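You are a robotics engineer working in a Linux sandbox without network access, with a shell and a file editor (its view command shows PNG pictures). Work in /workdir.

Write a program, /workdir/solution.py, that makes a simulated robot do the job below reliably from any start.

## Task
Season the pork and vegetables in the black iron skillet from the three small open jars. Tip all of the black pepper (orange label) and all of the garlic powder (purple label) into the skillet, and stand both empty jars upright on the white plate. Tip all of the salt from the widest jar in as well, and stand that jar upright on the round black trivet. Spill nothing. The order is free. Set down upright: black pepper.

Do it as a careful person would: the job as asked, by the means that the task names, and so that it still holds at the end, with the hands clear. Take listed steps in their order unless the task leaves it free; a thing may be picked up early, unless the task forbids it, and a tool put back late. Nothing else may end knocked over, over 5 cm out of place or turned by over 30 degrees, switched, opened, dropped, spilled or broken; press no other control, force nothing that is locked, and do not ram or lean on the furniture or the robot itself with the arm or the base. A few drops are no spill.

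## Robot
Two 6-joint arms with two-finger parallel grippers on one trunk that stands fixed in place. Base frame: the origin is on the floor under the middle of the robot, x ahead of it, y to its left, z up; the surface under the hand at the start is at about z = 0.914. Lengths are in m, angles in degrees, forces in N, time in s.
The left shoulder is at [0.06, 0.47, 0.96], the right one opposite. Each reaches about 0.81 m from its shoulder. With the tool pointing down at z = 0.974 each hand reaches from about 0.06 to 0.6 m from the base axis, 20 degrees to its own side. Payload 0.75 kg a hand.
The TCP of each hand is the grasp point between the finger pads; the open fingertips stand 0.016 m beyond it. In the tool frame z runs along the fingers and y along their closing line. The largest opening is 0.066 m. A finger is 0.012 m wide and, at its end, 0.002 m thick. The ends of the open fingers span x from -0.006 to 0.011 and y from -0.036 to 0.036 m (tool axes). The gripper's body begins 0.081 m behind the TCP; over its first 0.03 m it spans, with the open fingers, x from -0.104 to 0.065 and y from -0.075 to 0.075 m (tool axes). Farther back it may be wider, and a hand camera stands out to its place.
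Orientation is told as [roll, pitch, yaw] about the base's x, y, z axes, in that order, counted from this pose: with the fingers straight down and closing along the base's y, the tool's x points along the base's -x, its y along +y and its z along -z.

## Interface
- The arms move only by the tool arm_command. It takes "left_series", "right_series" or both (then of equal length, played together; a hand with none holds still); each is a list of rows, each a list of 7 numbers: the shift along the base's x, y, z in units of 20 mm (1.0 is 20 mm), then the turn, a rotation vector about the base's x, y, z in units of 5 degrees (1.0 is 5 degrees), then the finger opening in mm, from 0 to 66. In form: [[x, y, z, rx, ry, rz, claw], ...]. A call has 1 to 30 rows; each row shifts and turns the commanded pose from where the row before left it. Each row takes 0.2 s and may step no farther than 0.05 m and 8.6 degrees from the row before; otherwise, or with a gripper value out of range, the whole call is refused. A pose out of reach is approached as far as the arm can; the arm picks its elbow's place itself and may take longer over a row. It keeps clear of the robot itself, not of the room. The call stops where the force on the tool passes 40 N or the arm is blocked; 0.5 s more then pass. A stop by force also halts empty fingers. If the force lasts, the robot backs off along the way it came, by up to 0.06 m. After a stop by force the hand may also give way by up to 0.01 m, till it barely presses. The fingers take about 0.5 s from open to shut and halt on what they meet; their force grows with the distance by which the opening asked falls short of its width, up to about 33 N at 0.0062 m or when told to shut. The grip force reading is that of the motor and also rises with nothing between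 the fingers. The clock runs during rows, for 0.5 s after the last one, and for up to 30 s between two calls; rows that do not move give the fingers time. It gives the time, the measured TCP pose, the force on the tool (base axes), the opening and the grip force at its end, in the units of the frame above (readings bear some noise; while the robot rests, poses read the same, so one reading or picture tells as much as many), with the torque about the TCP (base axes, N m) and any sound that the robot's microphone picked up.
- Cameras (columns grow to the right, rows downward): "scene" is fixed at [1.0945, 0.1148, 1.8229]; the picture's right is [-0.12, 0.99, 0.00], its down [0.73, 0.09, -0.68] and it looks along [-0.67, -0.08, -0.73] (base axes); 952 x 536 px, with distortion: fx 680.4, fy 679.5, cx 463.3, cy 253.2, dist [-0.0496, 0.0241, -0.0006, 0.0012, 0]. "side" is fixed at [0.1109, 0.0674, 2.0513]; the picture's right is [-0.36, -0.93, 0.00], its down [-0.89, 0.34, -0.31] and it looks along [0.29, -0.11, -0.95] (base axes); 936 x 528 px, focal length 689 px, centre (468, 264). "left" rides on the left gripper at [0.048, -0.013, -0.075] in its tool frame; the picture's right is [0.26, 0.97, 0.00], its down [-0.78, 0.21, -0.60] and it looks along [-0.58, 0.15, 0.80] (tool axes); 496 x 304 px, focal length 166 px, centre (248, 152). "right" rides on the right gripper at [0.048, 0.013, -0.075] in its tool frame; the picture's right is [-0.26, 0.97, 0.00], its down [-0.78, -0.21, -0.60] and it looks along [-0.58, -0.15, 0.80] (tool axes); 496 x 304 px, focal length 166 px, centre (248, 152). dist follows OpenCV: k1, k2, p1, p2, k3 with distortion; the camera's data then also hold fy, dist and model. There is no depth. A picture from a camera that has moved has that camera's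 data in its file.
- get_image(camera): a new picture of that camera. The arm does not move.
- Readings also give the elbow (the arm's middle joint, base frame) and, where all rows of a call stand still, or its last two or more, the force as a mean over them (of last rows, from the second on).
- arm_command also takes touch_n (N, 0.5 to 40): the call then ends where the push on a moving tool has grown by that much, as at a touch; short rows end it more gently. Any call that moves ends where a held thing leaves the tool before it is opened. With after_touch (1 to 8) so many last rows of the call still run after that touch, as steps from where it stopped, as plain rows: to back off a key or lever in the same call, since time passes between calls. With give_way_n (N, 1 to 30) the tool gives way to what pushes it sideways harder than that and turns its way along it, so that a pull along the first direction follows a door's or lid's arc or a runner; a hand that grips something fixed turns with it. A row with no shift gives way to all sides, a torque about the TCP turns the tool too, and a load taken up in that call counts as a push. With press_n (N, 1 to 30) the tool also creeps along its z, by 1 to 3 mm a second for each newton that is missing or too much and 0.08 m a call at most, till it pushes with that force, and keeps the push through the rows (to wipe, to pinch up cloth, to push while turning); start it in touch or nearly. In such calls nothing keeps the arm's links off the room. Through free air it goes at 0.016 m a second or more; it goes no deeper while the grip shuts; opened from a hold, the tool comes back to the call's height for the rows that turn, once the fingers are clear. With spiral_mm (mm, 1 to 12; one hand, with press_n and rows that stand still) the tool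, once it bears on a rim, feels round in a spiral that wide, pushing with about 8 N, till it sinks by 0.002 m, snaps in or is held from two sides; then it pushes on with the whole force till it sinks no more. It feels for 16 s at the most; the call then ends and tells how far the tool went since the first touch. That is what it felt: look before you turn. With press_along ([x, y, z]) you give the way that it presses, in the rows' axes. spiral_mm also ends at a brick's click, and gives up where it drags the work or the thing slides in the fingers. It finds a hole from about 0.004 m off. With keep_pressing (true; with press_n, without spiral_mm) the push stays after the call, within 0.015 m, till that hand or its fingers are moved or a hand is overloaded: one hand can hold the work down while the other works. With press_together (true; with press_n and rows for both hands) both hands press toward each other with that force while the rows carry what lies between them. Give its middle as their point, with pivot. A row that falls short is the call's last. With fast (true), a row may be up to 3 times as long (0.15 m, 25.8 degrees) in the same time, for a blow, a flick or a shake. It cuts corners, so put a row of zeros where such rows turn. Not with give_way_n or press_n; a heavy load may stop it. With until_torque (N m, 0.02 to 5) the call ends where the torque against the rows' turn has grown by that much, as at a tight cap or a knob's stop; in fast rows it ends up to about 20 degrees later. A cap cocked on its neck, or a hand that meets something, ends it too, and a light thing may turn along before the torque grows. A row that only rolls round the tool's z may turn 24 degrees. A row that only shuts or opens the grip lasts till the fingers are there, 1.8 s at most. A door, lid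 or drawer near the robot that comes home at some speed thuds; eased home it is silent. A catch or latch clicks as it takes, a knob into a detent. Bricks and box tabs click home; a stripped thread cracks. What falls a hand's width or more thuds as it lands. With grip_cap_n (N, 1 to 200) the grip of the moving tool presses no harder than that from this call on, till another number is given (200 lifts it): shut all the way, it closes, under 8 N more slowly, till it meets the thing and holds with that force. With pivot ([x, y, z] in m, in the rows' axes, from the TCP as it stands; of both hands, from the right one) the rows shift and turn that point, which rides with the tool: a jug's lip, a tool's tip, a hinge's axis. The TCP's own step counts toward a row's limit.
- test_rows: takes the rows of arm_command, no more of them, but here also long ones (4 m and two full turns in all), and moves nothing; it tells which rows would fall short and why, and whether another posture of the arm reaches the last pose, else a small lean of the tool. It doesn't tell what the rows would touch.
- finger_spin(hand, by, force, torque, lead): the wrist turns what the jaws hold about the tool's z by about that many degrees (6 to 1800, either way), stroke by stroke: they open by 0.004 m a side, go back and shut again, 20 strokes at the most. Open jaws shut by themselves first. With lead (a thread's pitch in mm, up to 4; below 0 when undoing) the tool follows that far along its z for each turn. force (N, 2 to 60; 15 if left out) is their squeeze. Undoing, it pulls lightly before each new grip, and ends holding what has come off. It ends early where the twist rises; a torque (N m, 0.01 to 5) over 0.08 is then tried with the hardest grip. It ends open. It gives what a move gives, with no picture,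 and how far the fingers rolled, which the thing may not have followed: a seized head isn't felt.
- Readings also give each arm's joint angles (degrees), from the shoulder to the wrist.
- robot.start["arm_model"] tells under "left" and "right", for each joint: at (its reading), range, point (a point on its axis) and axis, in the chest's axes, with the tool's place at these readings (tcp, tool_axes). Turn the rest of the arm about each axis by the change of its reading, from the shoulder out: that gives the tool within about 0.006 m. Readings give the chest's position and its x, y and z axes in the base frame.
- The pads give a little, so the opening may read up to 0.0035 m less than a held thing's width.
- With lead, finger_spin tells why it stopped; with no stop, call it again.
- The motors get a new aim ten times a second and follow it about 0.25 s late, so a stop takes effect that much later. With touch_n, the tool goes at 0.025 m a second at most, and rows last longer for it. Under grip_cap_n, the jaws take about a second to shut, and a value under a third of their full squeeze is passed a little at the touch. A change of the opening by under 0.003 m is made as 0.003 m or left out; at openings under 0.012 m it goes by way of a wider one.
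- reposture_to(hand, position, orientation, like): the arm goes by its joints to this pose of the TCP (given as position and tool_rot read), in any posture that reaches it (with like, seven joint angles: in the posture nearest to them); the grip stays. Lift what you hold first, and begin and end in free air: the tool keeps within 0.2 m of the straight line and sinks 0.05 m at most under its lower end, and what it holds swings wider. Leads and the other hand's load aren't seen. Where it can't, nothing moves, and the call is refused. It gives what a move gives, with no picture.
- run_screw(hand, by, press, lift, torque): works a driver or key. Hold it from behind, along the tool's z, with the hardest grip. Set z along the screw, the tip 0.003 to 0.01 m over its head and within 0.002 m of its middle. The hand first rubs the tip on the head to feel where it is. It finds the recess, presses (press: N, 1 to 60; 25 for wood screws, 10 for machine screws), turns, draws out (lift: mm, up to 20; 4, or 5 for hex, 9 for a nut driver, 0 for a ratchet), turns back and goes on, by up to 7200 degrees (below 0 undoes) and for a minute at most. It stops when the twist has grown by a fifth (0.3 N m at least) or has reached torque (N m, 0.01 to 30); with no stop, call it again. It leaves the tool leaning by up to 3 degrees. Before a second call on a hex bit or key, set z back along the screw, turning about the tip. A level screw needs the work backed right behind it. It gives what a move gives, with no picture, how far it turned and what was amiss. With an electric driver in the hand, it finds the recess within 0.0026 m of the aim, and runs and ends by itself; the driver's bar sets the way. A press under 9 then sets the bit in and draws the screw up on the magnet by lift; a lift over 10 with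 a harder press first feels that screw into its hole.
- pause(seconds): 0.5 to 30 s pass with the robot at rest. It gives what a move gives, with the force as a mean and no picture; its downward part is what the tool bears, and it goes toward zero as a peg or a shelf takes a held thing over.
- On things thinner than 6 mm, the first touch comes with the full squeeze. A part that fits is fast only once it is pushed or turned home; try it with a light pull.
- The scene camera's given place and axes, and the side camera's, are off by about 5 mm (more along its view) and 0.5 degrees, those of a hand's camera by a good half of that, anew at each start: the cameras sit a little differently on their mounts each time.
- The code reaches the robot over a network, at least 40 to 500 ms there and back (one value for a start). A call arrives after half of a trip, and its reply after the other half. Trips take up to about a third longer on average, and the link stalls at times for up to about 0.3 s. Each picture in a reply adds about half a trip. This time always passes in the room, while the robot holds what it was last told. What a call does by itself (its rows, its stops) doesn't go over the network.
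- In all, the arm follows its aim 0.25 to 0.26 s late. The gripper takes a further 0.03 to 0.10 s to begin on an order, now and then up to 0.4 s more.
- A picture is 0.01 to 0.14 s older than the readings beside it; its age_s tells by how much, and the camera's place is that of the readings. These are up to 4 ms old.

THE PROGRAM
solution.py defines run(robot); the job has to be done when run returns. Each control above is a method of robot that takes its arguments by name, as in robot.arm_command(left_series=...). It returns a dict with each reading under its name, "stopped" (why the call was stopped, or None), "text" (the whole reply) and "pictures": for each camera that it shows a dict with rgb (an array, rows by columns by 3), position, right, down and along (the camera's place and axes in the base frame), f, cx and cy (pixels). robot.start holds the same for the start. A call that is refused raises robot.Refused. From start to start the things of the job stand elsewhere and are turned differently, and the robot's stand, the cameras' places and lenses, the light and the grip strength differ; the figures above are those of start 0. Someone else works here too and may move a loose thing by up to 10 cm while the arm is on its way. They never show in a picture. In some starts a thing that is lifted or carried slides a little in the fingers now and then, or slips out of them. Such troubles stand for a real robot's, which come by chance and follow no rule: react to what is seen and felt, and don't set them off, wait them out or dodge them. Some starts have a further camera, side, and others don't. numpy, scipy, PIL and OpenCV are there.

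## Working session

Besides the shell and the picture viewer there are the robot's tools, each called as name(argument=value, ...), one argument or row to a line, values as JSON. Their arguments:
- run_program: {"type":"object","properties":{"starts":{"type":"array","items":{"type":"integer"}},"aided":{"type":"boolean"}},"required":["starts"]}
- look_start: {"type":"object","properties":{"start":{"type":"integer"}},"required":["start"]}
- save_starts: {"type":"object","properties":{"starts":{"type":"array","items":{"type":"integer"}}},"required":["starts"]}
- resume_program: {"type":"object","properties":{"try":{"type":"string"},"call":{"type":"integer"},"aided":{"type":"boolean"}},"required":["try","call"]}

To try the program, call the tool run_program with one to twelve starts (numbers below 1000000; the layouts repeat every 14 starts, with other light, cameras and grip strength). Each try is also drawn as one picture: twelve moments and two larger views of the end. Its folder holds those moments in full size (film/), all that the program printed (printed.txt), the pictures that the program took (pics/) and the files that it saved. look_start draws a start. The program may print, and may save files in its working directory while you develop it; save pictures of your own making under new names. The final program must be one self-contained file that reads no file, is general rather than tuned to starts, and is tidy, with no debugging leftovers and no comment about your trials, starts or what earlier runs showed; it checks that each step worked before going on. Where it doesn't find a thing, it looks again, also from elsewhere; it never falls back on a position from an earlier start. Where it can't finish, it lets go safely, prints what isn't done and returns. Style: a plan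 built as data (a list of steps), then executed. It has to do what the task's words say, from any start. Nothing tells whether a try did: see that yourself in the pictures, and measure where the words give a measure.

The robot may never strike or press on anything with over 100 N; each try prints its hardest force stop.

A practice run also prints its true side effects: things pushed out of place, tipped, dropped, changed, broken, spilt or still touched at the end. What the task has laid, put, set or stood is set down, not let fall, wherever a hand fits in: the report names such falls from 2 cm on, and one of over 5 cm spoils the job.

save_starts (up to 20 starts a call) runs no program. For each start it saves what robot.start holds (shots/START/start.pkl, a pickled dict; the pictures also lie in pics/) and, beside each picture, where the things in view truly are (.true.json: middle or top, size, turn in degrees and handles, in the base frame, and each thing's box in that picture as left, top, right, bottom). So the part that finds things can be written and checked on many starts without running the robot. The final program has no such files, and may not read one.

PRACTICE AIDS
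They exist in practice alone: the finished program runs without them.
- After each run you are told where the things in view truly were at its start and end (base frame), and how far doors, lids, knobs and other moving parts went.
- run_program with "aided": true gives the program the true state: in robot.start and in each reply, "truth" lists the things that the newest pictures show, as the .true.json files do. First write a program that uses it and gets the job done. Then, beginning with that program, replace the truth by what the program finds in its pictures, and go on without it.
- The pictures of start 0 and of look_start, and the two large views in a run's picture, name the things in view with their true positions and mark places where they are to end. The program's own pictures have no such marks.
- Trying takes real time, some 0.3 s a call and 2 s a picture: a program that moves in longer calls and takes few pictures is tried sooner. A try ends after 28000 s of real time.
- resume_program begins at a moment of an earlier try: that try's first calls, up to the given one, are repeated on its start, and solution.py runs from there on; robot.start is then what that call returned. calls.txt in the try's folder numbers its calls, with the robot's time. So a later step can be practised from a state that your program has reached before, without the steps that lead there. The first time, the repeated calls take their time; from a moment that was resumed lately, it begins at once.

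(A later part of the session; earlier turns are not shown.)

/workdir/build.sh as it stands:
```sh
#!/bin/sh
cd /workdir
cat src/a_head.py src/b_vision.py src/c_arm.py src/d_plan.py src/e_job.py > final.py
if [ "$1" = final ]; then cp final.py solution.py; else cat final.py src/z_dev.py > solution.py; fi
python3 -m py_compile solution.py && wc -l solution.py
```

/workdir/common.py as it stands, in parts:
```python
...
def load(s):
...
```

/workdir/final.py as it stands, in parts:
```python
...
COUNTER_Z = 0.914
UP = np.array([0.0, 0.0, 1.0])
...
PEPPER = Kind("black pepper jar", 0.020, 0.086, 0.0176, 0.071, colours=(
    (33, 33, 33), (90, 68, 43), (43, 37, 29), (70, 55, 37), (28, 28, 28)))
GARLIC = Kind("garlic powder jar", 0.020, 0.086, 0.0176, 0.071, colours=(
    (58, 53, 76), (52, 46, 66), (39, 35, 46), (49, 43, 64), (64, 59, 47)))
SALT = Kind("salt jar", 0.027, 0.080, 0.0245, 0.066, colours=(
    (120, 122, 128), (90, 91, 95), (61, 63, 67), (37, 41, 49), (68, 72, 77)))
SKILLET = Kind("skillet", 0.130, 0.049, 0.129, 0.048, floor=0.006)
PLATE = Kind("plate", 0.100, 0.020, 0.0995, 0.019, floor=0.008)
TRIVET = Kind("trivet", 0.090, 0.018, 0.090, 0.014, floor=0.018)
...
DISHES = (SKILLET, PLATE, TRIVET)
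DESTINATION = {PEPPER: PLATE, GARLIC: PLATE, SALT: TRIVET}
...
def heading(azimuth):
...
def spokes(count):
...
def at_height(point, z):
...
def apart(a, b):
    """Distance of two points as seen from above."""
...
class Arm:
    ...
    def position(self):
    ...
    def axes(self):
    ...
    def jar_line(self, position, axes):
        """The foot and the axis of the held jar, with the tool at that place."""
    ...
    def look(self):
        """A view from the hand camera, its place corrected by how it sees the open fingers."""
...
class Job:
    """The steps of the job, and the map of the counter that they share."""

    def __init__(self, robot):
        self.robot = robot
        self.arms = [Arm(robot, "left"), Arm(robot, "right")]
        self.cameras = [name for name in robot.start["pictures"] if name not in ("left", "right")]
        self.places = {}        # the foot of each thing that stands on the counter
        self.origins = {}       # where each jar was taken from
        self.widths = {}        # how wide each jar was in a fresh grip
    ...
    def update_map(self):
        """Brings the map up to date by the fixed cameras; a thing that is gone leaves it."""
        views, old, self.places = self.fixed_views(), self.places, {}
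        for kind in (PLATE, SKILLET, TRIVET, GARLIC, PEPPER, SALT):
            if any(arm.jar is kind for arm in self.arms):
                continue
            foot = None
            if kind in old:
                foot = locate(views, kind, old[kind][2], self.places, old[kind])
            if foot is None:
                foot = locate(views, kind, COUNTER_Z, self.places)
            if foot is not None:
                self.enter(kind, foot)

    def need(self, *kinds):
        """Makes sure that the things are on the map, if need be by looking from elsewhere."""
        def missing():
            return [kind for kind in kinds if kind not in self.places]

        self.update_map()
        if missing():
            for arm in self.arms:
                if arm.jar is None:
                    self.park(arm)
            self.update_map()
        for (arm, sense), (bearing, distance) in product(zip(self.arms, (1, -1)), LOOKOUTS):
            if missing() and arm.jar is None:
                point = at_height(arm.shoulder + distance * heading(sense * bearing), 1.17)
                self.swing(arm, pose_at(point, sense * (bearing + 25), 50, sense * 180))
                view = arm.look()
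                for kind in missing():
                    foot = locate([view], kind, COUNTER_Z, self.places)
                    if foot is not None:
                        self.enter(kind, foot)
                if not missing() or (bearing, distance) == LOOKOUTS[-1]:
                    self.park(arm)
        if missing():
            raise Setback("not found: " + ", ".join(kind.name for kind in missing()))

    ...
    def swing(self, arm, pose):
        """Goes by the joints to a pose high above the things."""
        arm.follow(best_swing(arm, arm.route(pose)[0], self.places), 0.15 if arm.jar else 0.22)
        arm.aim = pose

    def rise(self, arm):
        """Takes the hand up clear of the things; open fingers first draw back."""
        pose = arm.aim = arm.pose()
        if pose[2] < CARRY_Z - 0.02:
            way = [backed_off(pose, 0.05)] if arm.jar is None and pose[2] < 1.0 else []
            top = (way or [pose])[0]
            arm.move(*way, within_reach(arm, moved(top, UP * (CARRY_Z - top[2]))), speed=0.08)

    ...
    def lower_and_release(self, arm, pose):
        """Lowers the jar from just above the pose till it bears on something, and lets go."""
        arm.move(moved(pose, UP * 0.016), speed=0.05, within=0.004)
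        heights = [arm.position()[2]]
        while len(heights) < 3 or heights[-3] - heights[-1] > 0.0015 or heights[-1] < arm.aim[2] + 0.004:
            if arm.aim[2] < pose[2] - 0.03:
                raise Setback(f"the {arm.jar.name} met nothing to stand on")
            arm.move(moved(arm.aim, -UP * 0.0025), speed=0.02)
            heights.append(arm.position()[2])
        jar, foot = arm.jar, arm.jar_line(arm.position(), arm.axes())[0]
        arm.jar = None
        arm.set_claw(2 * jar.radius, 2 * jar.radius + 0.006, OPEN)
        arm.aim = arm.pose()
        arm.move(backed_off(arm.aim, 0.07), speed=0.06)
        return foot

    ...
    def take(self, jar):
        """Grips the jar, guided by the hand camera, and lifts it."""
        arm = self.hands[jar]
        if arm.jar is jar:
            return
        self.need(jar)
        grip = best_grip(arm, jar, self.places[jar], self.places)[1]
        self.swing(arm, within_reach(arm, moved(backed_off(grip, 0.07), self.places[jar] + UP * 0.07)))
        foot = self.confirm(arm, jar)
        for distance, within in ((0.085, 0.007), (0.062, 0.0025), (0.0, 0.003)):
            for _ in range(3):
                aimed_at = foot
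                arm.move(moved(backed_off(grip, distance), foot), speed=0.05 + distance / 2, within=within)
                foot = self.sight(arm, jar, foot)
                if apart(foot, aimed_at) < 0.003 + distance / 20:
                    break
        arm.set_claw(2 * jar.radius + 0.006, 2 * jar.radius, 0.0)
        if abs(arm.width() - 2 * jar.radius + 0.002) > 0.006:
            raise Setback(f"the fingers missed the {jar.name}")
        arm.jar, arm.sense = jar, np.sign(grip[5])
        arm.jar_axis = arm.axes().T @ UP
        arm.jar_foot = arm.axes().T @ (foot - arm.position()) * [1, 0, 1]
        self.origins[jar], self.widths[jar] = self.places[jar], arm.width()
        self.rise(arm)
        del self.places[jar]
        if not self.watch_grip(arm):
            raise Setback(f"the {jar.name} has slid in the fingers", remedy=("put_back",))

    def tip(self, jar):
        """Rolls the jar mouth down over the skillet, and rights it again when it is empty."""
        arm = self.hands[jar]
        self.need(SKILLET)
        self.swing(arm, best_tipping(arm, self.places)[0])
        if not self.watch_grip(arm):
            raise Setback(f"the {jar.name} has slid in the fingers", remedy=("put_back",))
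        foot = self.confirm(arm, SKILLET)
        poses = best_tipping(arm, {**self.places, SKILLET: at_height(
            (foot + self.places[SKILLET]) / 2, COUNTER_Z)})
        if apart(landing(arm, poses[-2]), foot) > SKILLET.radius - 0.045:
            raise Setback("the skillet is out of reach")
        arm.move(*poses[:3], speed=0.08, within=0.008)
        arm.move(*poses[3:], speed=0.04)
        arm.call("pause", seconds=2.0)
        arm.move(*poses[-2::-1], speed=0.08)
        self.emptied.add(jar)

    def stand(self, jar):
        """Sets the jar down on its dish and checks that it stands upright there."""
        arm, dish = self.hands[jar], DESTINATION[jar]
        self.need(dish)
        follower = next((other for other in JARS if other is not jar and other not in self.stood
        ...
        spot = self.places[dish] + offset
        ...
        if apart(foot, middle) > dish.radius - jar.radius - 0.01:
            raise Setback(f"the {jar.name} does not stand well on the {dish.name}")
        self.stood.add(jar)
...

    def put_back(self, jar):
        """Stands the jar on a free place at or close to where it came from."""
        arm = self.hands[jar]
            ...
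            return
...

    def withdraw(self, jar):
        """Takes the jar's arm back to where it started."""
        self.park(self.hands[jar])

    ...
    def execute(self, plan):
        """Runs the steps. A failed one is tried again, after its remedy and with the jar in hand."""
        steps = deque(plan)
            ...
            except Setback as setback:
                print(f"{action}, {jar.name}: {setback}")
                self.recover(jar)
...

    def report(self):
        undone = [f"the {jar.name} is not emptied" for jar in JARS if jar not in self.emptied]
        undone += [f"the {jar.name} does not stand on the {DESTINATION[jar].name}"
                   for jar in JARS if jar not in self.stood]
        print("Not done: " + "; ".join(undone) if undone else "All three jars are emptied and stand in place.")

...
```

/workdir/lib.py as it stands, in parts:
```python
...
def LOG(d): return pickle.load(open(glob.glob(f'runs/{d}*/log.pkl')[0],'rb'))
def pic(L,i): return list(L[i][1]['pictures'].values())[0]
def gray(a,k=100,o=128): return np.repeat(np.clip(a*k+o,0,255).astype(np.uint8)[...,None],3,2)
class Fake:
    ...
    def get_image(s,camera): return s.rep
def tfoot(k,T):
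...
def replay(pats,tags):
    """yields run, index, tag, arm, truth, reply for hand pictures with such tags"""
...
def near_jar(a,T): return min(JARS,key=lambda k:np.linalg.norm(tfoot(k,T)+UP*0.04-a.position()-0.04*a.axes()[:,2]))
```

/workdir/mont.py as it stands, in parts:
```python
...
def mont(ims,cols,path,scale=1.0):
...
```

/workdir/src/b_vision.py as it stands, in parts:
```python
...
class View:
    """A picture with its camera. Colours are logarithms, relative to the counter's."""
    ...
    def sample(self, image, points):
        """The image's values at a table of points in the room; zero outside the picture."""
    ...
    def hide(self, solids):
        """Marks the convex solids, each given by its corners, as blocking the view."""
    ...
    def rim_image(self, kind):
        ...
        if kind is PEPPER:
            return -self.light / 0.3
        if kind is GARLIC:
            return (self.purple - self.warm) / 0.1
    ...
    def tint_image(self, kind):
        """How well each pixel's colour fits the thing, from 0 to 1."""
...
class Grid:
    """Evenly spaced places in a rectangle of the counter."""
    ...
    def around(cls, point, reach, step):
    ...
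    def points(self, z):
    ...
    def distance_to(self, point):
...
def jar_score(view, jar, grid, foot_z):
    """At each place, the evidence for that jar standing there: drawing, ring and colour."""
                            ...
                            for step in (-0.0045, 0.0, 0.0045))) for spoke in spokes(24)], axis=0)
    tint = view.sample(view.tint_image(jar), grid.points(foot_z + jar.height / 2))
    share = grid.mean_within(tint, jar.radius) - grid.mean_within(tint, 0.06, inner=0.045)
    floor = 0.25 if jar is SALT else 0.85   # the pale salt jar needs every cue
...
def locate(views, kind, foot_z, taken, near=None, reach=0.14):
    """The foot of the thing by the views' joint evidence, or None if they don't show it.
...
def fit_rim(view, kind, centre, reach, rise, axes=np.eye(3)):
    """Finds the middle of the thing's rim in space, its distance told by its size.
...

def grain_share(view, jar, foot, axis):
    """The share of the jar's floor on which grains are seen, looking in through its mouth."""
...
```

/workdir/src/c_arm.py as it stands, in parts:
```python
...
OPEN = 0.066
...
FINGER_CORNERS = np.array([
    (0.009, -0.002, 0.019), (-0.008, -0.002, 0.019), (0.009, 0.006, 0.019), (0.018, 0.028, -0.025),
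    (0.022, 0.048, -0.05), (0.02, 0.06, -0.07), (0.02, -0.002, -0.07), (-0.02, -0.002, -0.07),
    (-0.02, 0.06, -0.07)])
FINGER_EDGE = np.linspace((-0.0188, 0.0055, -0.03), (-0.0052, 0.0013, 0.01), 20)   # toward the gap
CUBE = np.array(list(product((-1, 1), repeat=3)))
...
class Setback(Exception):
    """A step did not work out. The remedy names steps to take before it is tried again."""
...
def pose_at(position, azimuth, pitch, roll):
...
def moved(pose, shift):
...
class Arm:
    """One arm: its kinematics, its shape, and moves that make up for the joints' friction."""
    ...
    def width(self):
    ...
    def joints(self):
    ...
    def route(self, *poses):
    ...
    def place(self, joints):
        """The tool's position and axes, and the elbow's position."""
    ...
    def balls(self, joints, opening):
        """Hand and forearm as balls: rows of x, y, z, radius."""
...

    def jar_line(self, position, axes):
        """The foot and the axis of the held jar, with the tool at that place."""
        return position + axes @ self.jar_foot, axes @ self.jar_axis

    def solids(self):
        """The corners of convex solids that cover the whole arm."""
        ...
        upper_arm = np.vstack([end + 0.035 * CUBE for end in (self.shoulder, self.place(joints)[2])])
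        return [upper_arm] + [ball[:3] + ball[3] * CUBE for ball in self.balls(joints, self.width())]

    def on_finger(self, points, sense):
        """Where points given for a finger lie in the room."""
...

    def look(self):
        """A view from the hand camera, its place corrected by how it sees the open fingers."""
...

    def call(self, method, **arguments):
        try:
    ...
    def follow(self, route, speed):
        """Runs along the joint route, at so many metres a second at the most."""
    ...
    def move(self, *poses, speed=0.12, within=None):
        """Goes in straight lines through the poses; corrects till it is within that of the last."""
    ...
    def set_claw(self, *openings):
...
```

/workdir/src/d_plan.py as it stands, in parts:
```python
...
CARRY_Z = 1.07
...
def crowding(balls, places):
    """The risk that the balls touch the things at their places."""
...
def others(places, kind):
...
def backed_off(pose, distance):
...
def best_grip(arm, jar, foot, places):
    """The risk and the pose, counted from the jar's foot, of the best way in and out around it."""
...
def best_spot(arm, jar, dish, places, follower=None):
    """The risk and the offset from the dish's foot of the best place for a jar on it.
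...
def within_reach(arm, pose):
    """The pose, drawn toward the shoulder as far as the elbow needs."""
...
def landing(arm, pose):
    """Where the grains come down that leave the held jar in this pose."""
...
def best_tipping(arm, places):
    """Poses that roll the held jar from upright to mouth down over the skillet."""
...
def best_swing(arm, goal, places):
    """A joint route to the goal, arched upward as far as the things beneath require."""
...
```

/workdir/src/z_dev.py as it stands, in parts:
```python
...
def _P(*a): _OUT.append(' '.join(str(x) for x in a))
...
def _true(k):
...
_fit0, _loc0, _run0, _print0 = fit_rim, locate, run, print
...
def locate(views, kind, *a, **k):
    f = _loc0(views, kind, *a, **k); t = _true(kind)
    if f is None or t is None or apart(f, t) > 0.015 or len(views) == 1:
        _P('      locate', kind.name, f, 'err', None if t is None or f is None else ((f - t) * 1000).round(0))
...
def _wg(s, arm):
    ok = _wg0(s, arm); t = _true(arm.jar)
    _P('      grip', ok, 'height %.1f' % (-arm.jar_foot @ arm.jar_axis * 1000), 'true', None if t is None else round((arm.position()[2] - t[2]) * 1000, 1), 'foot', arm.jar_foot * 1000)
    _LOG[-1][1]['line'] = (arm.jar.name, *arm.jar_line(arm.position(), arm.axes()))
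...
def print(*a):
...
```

View /workdir/v/a.png

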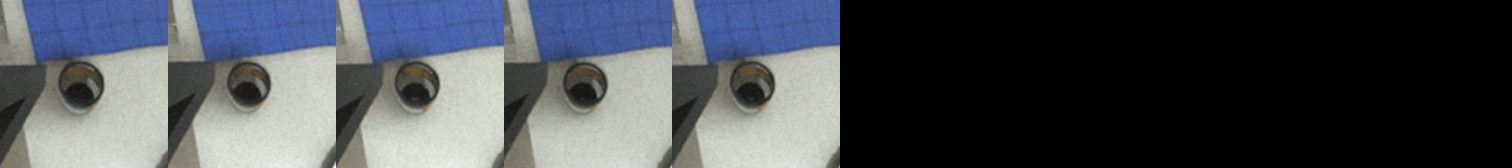

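```bash
cd /workdir; cat > t_dish.py <<'E'
from lib import *
ims=[]; G={}
for d,i,t,a,T,r in replay(sys.argv[1:],('take/watch_grip/look','stand/look','stand/confirm/sight/look')):
    k=near_jar(a,T); v=a.look()
    if 'line' in r: foot=r['line'][1]; a.jar_foot=a.axes().T@(foot-a.position()); a.jar_axis=a.axes().T@r['line'][2]
    foot,ax=a.jar_line(a.position(),a.axes())
    if 'confirm' in t:
        if k is SALT: ims.append(pic({i:(t,r)},i)['rgb'][:200,130:370])
        continue
    fl=foot+0.01*ax+spokes(16)*np.linspace(0.1,0.5,5)[:,None,None]*k.radius
    f=[np.median(v.sample(x,fl)) for x in(v.light,v.warm,cv2.cornerMinEigenVal(v.light,3)*1000,cv2.cornerMinEigenVal(v.light,5)*1000)]
    e=cv2.cornerEigenValsAndVecs(v.light,9,3); f.append(np.median(v.sample(np.minimum(e[...,0],e[...,1])/(e[...,0]+e[...,1]+0.002),fl)))
    G.setdefault((k.name,t),[]).append(f)
for k in sorted(G):
    g=np.array(G[k]); print(k,'\n  min',g.min(0).round(2),'max',g.max(0).round(2))
mont(ims[:10],5,'v/a.png',1)
E
python3 t_dish.py 008; grep -h -A2 "stand/confirm" runs/008*/out.txt | grep -E "fit|locate" | awk '{print $2,$3,$(NF-2),$(NF-1),$NF}' | grep " s0" | tr '\n' ';'
```

```text
('black pepper jar', 'stand/look') 
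  min [-0.41 -0.08  0.01  0.02  0.01] max [0.06 0.03 0.06 0.09 0.03]
('black pepper jar', 'take/watch_grip/look') 
  min [-1.71 -0.08  0.62  0.88  0.23] max [-1.59  0.01  4.53  6.76  0.36]
('garlic powder jar', 'stand/look') 
  min [-0.38 -0.09  0.01  0.02  0.01] max [0.15 0.04 0.11 0.17 0.08]
('garlic powder jar', 'take/watch_grip/look') 
  min [-1.28  0.15  3.29  5.34  0.28] max [-1.14  0.25 19.1  25.49  0.39]
('salt jar', 'stand/look') 
  min [-1.15 -0.06  0.46  0.76  0.02] max [-0.62  0.    1.42  2.01  0.11]
('salt jar', 'take/watch_grip/look') 
  min [-0.82 -0.1  10.89 17.01  0.38] max [ -0.28  -0.01  99.68 143.46   0.4 ]
plate s0.71 2.4 7. ];plate s0.68 3.4 7. ];trivet s0.69 [13.3 -0.3 2.3];plate s0.74 4.2 -8. ];plate s0.76 1.3 3. ];trivet s0.70 [-4.3 -1. -2.7];plate s0.75 3.7 -1.1 9.7];plate s0.75 8.3 -2.8 10.3];trivet s0.74 5.9 11. ];plate s0.89 4.9 6.3 -9.7];plate s0.70 2.4 -12. ];trivet s0.68 -1.3 9. ];plate s0.77 5. -6. 1.7];plate s0.69 3. 1. -1.7];trivet s0.71 0.1 3.4 -11.2];plate s0.69 6.4 0. ];plate s0.69 9.1 -4. ];trivet s0.75 -1.5 -11. ];plate s0.75 10.3 0. ];plate s0.71 0.7 -11.4 19.5];trivet s0.23 [-10. -2.2 -9.5];trivet s0.72 -7.1 -1.2 -11.5];plate s0.72 5.4 3.1 -1.5];plate s0.71 [-0.7 -3.5 2.3];trivet s0.79 [3.6 0.6 1.7];
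```

View /workdir/v/a.png

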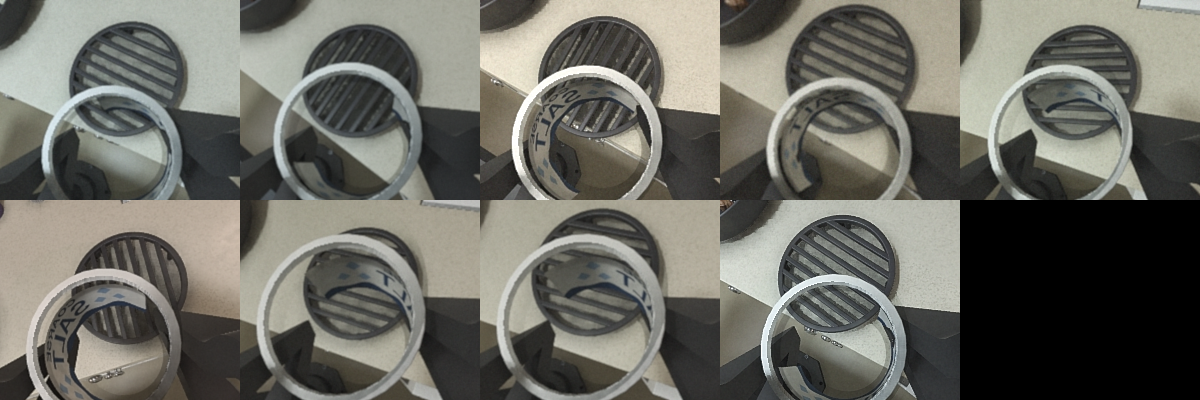

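```bash
cd /workdir; python3 - <<'E'
s=open('src/b_vision.py').read()
a=s.index("def grain_share(")
s=s[:a]+'''def speckle(view, jar, foot, axis):
    """How grainy the jar's floor looks through its mouth: up to 0.5, and near 0 if it is bare."""
    slopes = cv2.cornerEigenValsAndVecs(view.light, 9, 3)[..., :2]
    grainy = slopes.min(axis=2) / (slopes.sum(axis=2) + 0.002)
    floor = foot + 0.01 * axis + spokes(16) * np.linspace(0.1, 0.5, 5)[:, None, None] * jar.radius
    return float(np.median(view.sample(grainy, floor)))
'''
s=s.replace("            return -self.light / 0.3\n","            return -self.logs.max(axis=2) / 0.3\n")
s=s.replace('''    tint = view.sample(view.tint_image(jar), grid.points(foot_z + jar.height / 2))
''','''    if foot_z > COUNTER_Z:      # empty and against a dish, it looks unlike its drawing
        return ring.astype(np.float32)
    tint = view.sample(view.tint_image(jar), grid.points(foot_z + jar.height / 2))
''')
open('src/b_vision.py','w').write(s)
E
cat > src/e_job.py <<'E'


# ---------------------------------------------------------------- the job

LOOKOUTS = ((-35, 0.36), (0, 0.36), (0, 0.52), (-35, 0.52))     # left arm's bearing, distance
APPROACH = ((0.085, 0.007), (0.062, 0.0025), (0.0, 0.003))      # distance from the grip, tolerance
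TRIES = 9           # setbacks allowed for each jar


class Job:
    """The steps of the job, and the map of the counter that they share."""

    def __init__(self, robot):
        self.robot = robot
        self.arms = [Arm(robot, "left"), Arm(robot, "right")]
        self.cameras = {name: np.zeros(3) for name in robot.start["pictures"]
                        if name not in ("left", "right")}   # the fixed ones, with their errors
        self.places = {}        # the foot of each thing that is not in a hand
        self.hands = {}         # the arm that serves each jar
        self.origins = {}       # where each jar was taken from
        self.widths = {}        # how wide each jar was in a fresh grip
        self.emptied, self.stood, self.setbacks = set(), set(), Counter()

    # ------------------------------------------------------------ the map

    def fixed_views(self):
        views = []
        for name, error in self.cameras.items():
            view = View(self.robot.get_image(camera=name)["pictures"][name])
            view.position -= error
            view.hide(solid for arm in self.arms for solid in arm.solids())
            views.append(view)
        return views

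    def align_cameras(self):
        """Makes each fixed camera agree with the map, which then holds when one is blocked."""
        for name, view in zip(self.cameras, self.fixed_views()):
            seen = {kind: locate([view], kind, foot[2], {}, foot, 0.03) for kind, foot in self.places.items()}
            errors = [foot - self.places[kind] for kind, foot in seen.items() if foot is not None]
            if errors:
                self.cameras[name] += np.median(errors, axis=0)

    def enter(self, kind, foot):
        """Puts a thing on the map; a jar may stand on a dish."""
        floors = [dish.floor for dish in (PLATE, TRIVET) if kind in JARS and dish in self.places
                  and apart(foot, self.places[dish]) < dish.radius]
        self.places[kind] = at_height(foot, COUNTER_Z + max(floors, default=0.0))

    def update_map(self):
        """Brings the map up to date by the fixed cameras; a thing that is gone leaves it."""
        views, old, self.places = self.fixed_views(), self.places, {}
        for kind in (PLATE, SKILLET, TRIVET, GARLIC, PEPPER, SALT):
            if any(arm.jar is kind for arm in self.arms):
                continue
            foot = locate(views, kind, old[kind][2], self.places, old[kind]) if kind in old else None
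            if foot is None:
                foot = locate(views, kind, COUNTER_Z, self.places)
            if foot is not None:
                self.enter(kind, foot)

    def need(self, *kinds):
        """Makes sure that the things are on the map, if need be by looking from elsewhere."""
        def missing():
            return [kind for kind in kinds if kind not in self.places]

        self.update_map()
        free = [arm for arm in self.arms if arm.jar is None]
        if missing():
            for arm in free:
                self.park(arm)
            self.update_map()
        for arm in free:
            sense = np.sign(arm.shoulder[1])
            for bearing, distance in LOOKOUTS:
                if not missing():
                    return
                point = at_height(arm.shoulder + distance * heading(sense * bearing), 1.17)
                self.swing(arm, pose_at(point, sense * (bearing + 25), 50, sense * 180))
                view = arm.look()
                for kind in missing():
                    foot = locate([view], kind, COUNTER_Z, self.places)
                    if foot is not None:
                        self.enter(kind, foot)
            self.park(arm)
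        if missing():
            raise Setback("not found: " + ", ".join(kind.name for kind in missing()))

    # ------------------------------------------------------------ close looks

    def sight(self, arm, kind, foot):
        """The foot of the thing as the hand camera sees it, close to the given one."""
        rim, score = fit_rim(arm.look(past_jar=True), kind, foot + UP * kind.rim_height, 0.016, 0.016)
        if score < 0.28:
            raise Setback(f"the hand camera does not see the {kind.name} in its place")
        return rim - UP * kind.rim_height

    def hover(self, arm, pose, kind):
        """Swings to a pose that overlooks the thing, and gives its foot as seen from there."""
        self.swing(arm, within_reach(arm, pose))
        before = dict(self.places)
        self.update_map()
        mapped = before[kind]
        for other, foot in before.items():
            if apart(foot, mapped) < 0.3 and other in self.places and apart(foot, self.places[other]) > 0.015:
                raise Setback(f"the {other.name} is not where it was")
        view = arm.look(past_jar=True)
        foot = locate([view], kind, mapped[2], others(self.places, kind) if kind in JARS else {}, mapped)
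        if foot is None:
            if kind not in self.places:
                raise Setback(f"the {kind.name} is not where it was")
            return mapped
        if apart(foot, mapped) > 0.05:
            self.enter(kind, foot)
            raise Setback(f"the {kind.name} is not where it was")
        self.places.setdefault(kind, mapped)
        rim, score = fit_rim(view, kind, foot + UP * kind.rim_height, 0.01, 0.016)
        return rim - UP * kind.rim_height if score > 0.3 else foot

    def watch_grip(self, arm):
        """Learns from the hand camera how the jar sits in the fingers."""
        jar = arm.jar
        foot, axis = arm.jar_line()
        across = arm.axes()[:, 1]
        ring_axes = np.column_stack([np.cross(across, axis), across, axis])
        rim, score = fit_rim(arm.look(), jar, foot + axis * (jar.rim_height - 0.008), 0.015, 0.028, ring_axes)
        if score > 0.33:
            arm.jar_foot = arm.axes().T @ (rim - axis * jar.rim_height - arm.position()) * [1, 0, 1]

    def need_firm_grip(self, arm):
        """A jar that has slid down to its neck is put back and gripped anew."""
        jar = arm.jar
        depth = jar.rim_height + arm.jar_foot @ arm.jar_axis
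        if (depth < 0.01 or arm.width() < self.widths[jar] - 0.003) and self.setbacks[jar] < TRIES / 2:
            raise Setback(f"the {jar.name} has slid in the fingers", remedy=("put_back",))

    # ------------------------------------------------------------ moves

    def swing(self, arm, pose):
        """Goes by the joints to a pose high above the things."""
        arm.follow(best_swing(arm, arm.route(pose)[0], self.places), 0.15 if arm.jar else 0.22)
        arm.aim = pose

    def rise(self, arm):
        """Takes the hand up clear of the things; open fingers first draw back."""
        pose = arm.aim = arm.pose()
        if pose[2] < CARRY_Z - 0.02:
            back = backed_off(pose, 0.05 if arm.jar is None and pose[2] < 1.0 else 0.0)
            arm.move(back, within_reach(arm, moved(back, UP * (CARRY_Z - back[2]))), speed=0.08)

    def park(self, arm):
        if np.abs(arm.joints() - arm.home).max() > 0.1:
            self.rise(arm)
            arm.follow(best_swing(arm, arm.home, self.places), 0.22)

    def set_down(self, arm, pose):
        """Lowers the jar toward the pose till it bears on something, lets go and draws back."""
        arm.move(moved(pose, UP * 0.016), speed=0.05, within=0.004)
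        heights = [arm.position()[2]]
        while len(heights) < 3 or heights[-3] - heights[-1] > 0.0015 or heights[-1] < arm.aim[2] + 0.004:
            if arm.aim[2] < pose[2] - 0.03:
                raise Setback(f"the {arm.jar.name} met nothing to stand on")
            arm.move(moved(arm.aim, -UP * 0.0025), speed=0.02)
            heights.append(arm.position()[2])
        jar, foot = arm.jar, arm.jar_line()[0]
        arm.jar = None
        arm.set_claw(2 * jar.radius, 2 * jar.radius + 0.006, OPEN)
        arm.aim = arm.pose()
        arm.move(backed_off(arm.aim, 0.07), speed=0.06)
        return foot

    # ------------------------------------------------------------ steps

    def take(self, jar):
        """Grips the jar, guided by the hand camera, and lifts it."""
        arm = self.hands[jar]
        if arm.jar is jar:
            return
        self.need(jar)
        grip = best_grip(arm, jar, self.places[jar], self.places)[1]
        foot = self.hover(arm, moved(backed_off(grip, 0.07), self.places[jar] + UP * 0.07), jar)
        for distance, within in APPROACH:
            for _ in range(3):
                aimed_at = foot
                arm.move(moved(backed_off(grip, distance), foot), speed=0.05 + distance / 2, within=within)
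                foot = self.sight(arm, jar, foot)
                if apart(foot, aimed_at) < 0.003 + distance / 20:
                    break
        arm.set_claw(2 * jar.radius + 0.006, 2 * jar.radius, 0.0)
        if not -0.008 < arm.width() - 2 * jar.radius < 0.004:
            raise Setback(f"the fingers missed the {jar.name}")
        arm.jar, arm.sense = jar, np.sign(grip[5])
        arm.jar_axis = arm.axes().T @ UP
        arm.jar_foot = arm.axes().T @ (foot - arm.position()) * [1, 0, 1]
        self.origins[jar], self.widths[jar] = self.places[jar], arm.width()
        self.rise(arm)
        del self.places[jar]
        self.watch_grip(arm)
        self.need_firm_grip(arm)

    def tip(self, jar):
        """Rolls the jar mouth down over the skillet, lets it run out and rights it again."""
        arm = self.hands[jar]
        self.need(SKILLET)
        foot = self.hover(arm, best_tipping(arm, self.places)[0], SKILLET)
        self.need_firm_grip(arm)
        middle = at_height((foot + self.places[SKILLET]) / 2, COUNTER_Z)
        poses = best_tipping(arm, {**self.places, SKILLET: middle})
        if apart(landing(arm, poses[-2]), middle) > SKILLET.radius - 0.045:
            raise Setback("the skillet is out of reach")
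        arm.move(*poses[:3], speed=0.08, within=0.008)
        arm.move(*poses[3:], speed=0.04)
        arm.call("pause", seconds=2.0)
        arm.move(*poses[-2::-1], speed=0.08)

    def stand(self, jar):
        """Sets the jar down on its dish once it is seen to be empty, and sees that it stands."""
        arm, dish = self.hands[jar], DESTINATION[jar]
        self.need(dish)
        follower = next((other for other in others(self.places, jar)
                         if DESTINATION.get(other) is dish and other not in self.stood), None)
        offset = best_spot(arm, jar, dish, self.places, follower)[1]
        spot = self.places[dish] + offset
        grip = best_grip(arm, jar, spot, self.places)[1]
        middle = self.hover(arm, moved(grip, spot + UP * 0.1 - 0.13 * heading(grip[3])), dish)
        self.watch_grip(arm)
        grip = best_grip(arm, jar, spot, self.places)[1]
        pose = moved(grip, at_height(middle, COUNTER_Z) + offset)
        arm.move(within_reach(arm, moved(pose, UP * 0.1)), moved(pose, UP * 0.04), speed=0.08, within=0.007)
        middle = at_height(self.sight(arm, dish, middle), COUNTER_Z)
        if speckle(arm.look(), jar, *arm.jar_line()) < 0.2:
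            self.emptied.add(jar)
        elif self.setbacks[jar] < TRIES / 2:
            raise Setback(f"the {jar.name} is not empty", remedy=("tip",))
        self.places[jar] = spot
        foot = self.sight(arm, jar, self.set_down(arm, moved(grip, middle + offset)))
        if apart(foot, middle) > dish.radius - jar.radius - 0.01:
            raise Setback(f"the {jar.name} does not stand well on the {dish.name}")
        self.stood.add(jar)
        self.rise(arm)

    def put_back(self, jar):
        """Stands the jar on a free place at or close to where it came from."""
        arm = self.hands[jar]
        if arm.jar is not jar:
            return
        self.update_map()
        spots = [self.origins[jar] + spoke * distance for distance in (0, 0.04, 0.08) for spoke in spokes(8)]
        spot = min(spots, key=lambda foot: crowding(np.array([[*foot, 0.005]]), self.places))
        pose = moved(best_grip(arm, jar, spot, self.places)[1], spot)
        self.swing(arm, within_reach(arm, moved(pose, UP * 0.1)))
        arm.move(moved(pose, UP * 0.04), speed=0.08)
        self.set_down(arm, pose)
        self.enter(jar, spot)
        self.rise(arm)

    def withdraw(self, jar):
        """Takes the jar's arm back to where it started."""
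        self.park(self.hands[jar])

    def check(self, jar):
        """With the hands clear, sees that the jar still stands upright on its dish."""
        dish = DESTINATION[jar]
        self.stood.discard(jar)
        self.need(jar, dish)
        if apart(self.places[jar], self.places[dish]) > dish.radius - jar.radius:
            raise Setback(f"the {jar.name} is off the {dish.name}", remedy=("take", "stand", "withdraw"))
        self.stood.add(jar)

    # ------------------------------------------------------------ plan

    def plan(self):
        """The list of steps. The plate's two jars come in the order that leaves the hand most room."""
        self.need(*DISHES, *JARS)
        self.align_cameras()
        places = self.places
        for jar in JARS:
            self.hands[jar] = min(self.arms, key=lambda arm: max(
                apart(arm.shoulder, places[kind]) for kind in (jar, DESTINATION[jar])))

        def hazard(pair):
            first, second = pair
            return (best_grip(self.hands[first], first, places[first], places)[0]
                    + best_spot(self.hands[first], first, PLATE, places, second)[0])

        order = [*min((PEPPER, GARLIC), (GARLIC, PEPPER), key=hazard), SALT]
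        steps = []
        for jar, following in zip(order, order[1:] + [None]):
            steps += [("take", jar), ("tip", jar), ("stand", jar)]
            if self.hands.get(following) is not self.hands[jar]:
                steps.append(("withdraw", jar))
        return steps + [("check", jar) for jar in order]

    def recover(self, arm):
        """Takes the hand clear after a setback. It opens only if it carries nothing."""
        try:
            if arm.jar is None and arm.claw < OPEN:
                arm.set_claw(OPEN)
            self.rise(arm)
        except Setback as setback:
            print(f"while taking the hand clear: {setback}")

    def execute(self, plan):
        """Runs the steps. A failed one is tried again, after its remedy and with the jar in hand."""
        steps = deque(plan)
        while steps:
            action, jar = steps.popleft()
            try:
                getattr(self, action)(jar)
            except Setback as setback:
                print(f"{action}, {jar.name}: {setback}")
                self.recover(self.hands[jar])
                self.setbacks[jar] += 1
                if self.setbacks[jar] < TRIES:
                    again = [*setback.remedy, *(["take"] if action in ("tip", "stand") else []), action]
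                else:
                    steps = deque(step for step in steps if step[1] is not jar)
                    again = ["put_back", "withdraw"] if self.setbacks[jar] < 2 * TRIES else []
                steps.extendleft((step, jar) for step in reversed(again))

    def report(self):
        undone = [f"the {jar.name} is not emptied" for jar in JARS if jar not in self.emptied]
        undone += [f"the {jar.name} does not stand on the {DESTINATION[jar].name}"
                   for jar in JARS if jar not in self.stood]
        print("Not done: " + "; ".join(undone) if undone else "All three jars are emptied and stand in place.")


def run(robot):
    job = Job(robot)
    try:
        job.execute(job.plan())
    except Setback as setback:
        print(setback)
    job.report()
E
python3 - <<'E'
s=open('src/c_arm.py').read()
s=s.replace('''    def jar_line(self, position, axes):
        """The foot and the axis of the held jar, with the tool at that place."""
        return position''','''    def jar_line(self, position=None, axes=None):
        """The foot and the axis of the held jar, with the tool at that place or as it stands."""
        if position is None:
            position, axes = self.position(), self.axes()
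        return position''')
s=s.replace('''        return [upper_arm] + [ball[:3] + ball[3] * CUBE for ball in self.balls(joints, self.width())]
''','''        return [upper_arm, *self.jar_solids(),
                *(ball[:3] + ball[3] * CUBE for ball in self.balls(joints, self.width()))]

    def jar_solids(self):
        if self.jar is None:
            return []
        foot, axis = self.jar_line()
        return [np.vstack([foot + axis * height + spokes(12) * (self.jar.radius + 0.003)
                           for height in (0.0, self.jar.rim_height)])]
''')
a=s.index("    def look(self):"); b=s.index("    def call(self, method")
s=s[:a]+'''    def gauge_camera(self, view):
        """Notes how far the hand camera sits off its given place, by how it sees the open fingers."""
        span = np.arange(-0.007, 0.0071, 0.00035)
        shifts = np.array(list(product(span, span, [0.0])))
        moves = (shifts @ self.axes().T)[:, None]
        contrasts = []
        for sense in (1, -1):
            gap, finger = (view.sample(view.light, self.on_finger(FINGER_EDGE + [0, out, 0], sense) + moves)
                           for out in (-0.0008, 0.0008))
            contrasts.append(np.tanh(gap - finger).mean(axis=1))
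        best = np.argmax(np.sum(contrasts, axis=0))
        if min(contrast[best] for contrast in contrasts) > 0.4:
            self.camera_errors.append(shifts[best])

    def look(self, past_jar=False):
        """A view from the hand camera, with the fingers marked, and the held jar if it is in the way."""
        view = View(self.robot.get_image(camera=self.side)["pictures"][self.side])
        if self.width() > OPEN - 0.002:
            self.gauge_camera(view)
        if self.camera_errors:
            view.position -= self.axes() @ np.median(self.camera_errors, axis=0)
        view.hide([self.on_finger(FINGER_CORNERS, sense) for sense in (1, -1)])
        if past_jar:
            view.hide(self.jar_solids())
        return view

'''+s[b:]
open('src/c_arm.py','w').write(s)
s=open('src/z_dev.py').read()
s=s.replace("grain_share","speckle").replace("_P('      grip', ok,","_P('      grip', 'ok',")
s=s.replace("""    f = _loc0(views, kind, *a, **k); t = _true(kind)
    if f is None or t is None or apart(f, t) > 0.015 or len(views) == 1:""","""    f = _loc0(views, kind, *a, **k); t = _true(kind)
    if f is None or t is None or apart(f, t) > 0.015 or views[0].focal[0] < 300:""")
open('src/z_dev.py','w').write(s)
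E
./build.sh
cat > t_on.py <<'E'
from lib import *
R={}
for d in sorted(sum([glob.glob(f'runs/{a}*') for a in sys.argv[1:]],[])):
    L=pickle.load(open(d+'/log.pkl','rb')); f=Fake(L[0][1]); A=[Arm(f,h) for h in('left','right')]; T={}
    for i,(t,r) in enumerate(L):
        for x in r.get('truth',[]): T[x['name']]=x
        if 'left_position' in r:
            for a in A: a.reading=r
        elif t.endswith('fixed_views'):
            v=None
            for k in JARS:
                p=tfoot(k,T)
                if 0.918<p[2]<0.935 and apart(p,tfoot(DESTINATION[k],T))<0.07:
                    if v is None: v=View(pic(L,i)); v.hide(s for a in A for s in a.solids())
                    g=Grid.around(p,0.17,0.002); m=jar_score(v,k,g,COUNTER_Z+DESTINATION[k].floor)
                    for o in JARS:
                        if o is not k and (o is GARLIC or k is SALT): m=m*(g.distance_to(tfoot(o,T))>0.03)
                    vis=v.sample(v.free,(p+UP*k.rim_height+spokes(12)*k.radius)[None]).mean()
                    a_,sa=g.best(m*(g.distance_to(p)<0.025)); b,sb=g.best(m*(g.distance_to(p)>0.025)*(g.distance_to(p)<0.14))
                    R.setdefault((k.name,list(r['pictures'])[0],vis>0.9),[]).append((sa,sb,apart(a_,p)*100,d[5:],i))
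for k in sorted(R):
    r=sorted(R[k]); A=np.array([x[:3] for x in r]); print(k,len(r),'true',np.percentile(A[:,0],[0,10,50]).round(2),'false',np.percentile(A[:,1],[50,90,100]).round(2),'err',np.percentile(A[:,2],[50,100]).round(1),r[0][3:])
E
python3 t_on.py 008
```

```text
1181 solution.py
('black pepper jar', 'scene', np.False_) 5 true [0.04 0.07 0.13] false [0.27 0.5  0.63] err [1.  2.4] ('008_start9', 153)
('black pepper jar', 'scene', np.True_) 32 true [0.03 0.3  0.47] false [0.3  0.35 0.63] err [0.7 1.6] ('008_start9', 129)
('black pepper jar', 'side', np.False_) 3 true [0.11 0.2  0.57] false [0.27 0.4  0.43] err [1.1 1.8] ('008_start8', 73)
('black pepper jar', 'side', np.True_) 34 true [0.4  0.5  0.76] false [0.16 0.18 0.3 ] err [0.5 1.3] ('008_start1', 129)
('garlic powder jar', 'scene', np.False_) 1 true [0.37 0.37 0.37] false [0.1 0.1 0.1] err [1.5 1.5] ('008_start7', 66)
('garlic powder jar', 'scene', np.True_) 42 true [0.04 0.05 0.32] false [0.11 0.17 0.23] err [0.8 2.4] ('008_start9', 129)
('garlic powder jar', 'side', np.True_) 43 true [0.11 0.14 0.42] false [0.07 0.1  0.11] err [0.6 1.1] ('008_start1', 49)
```

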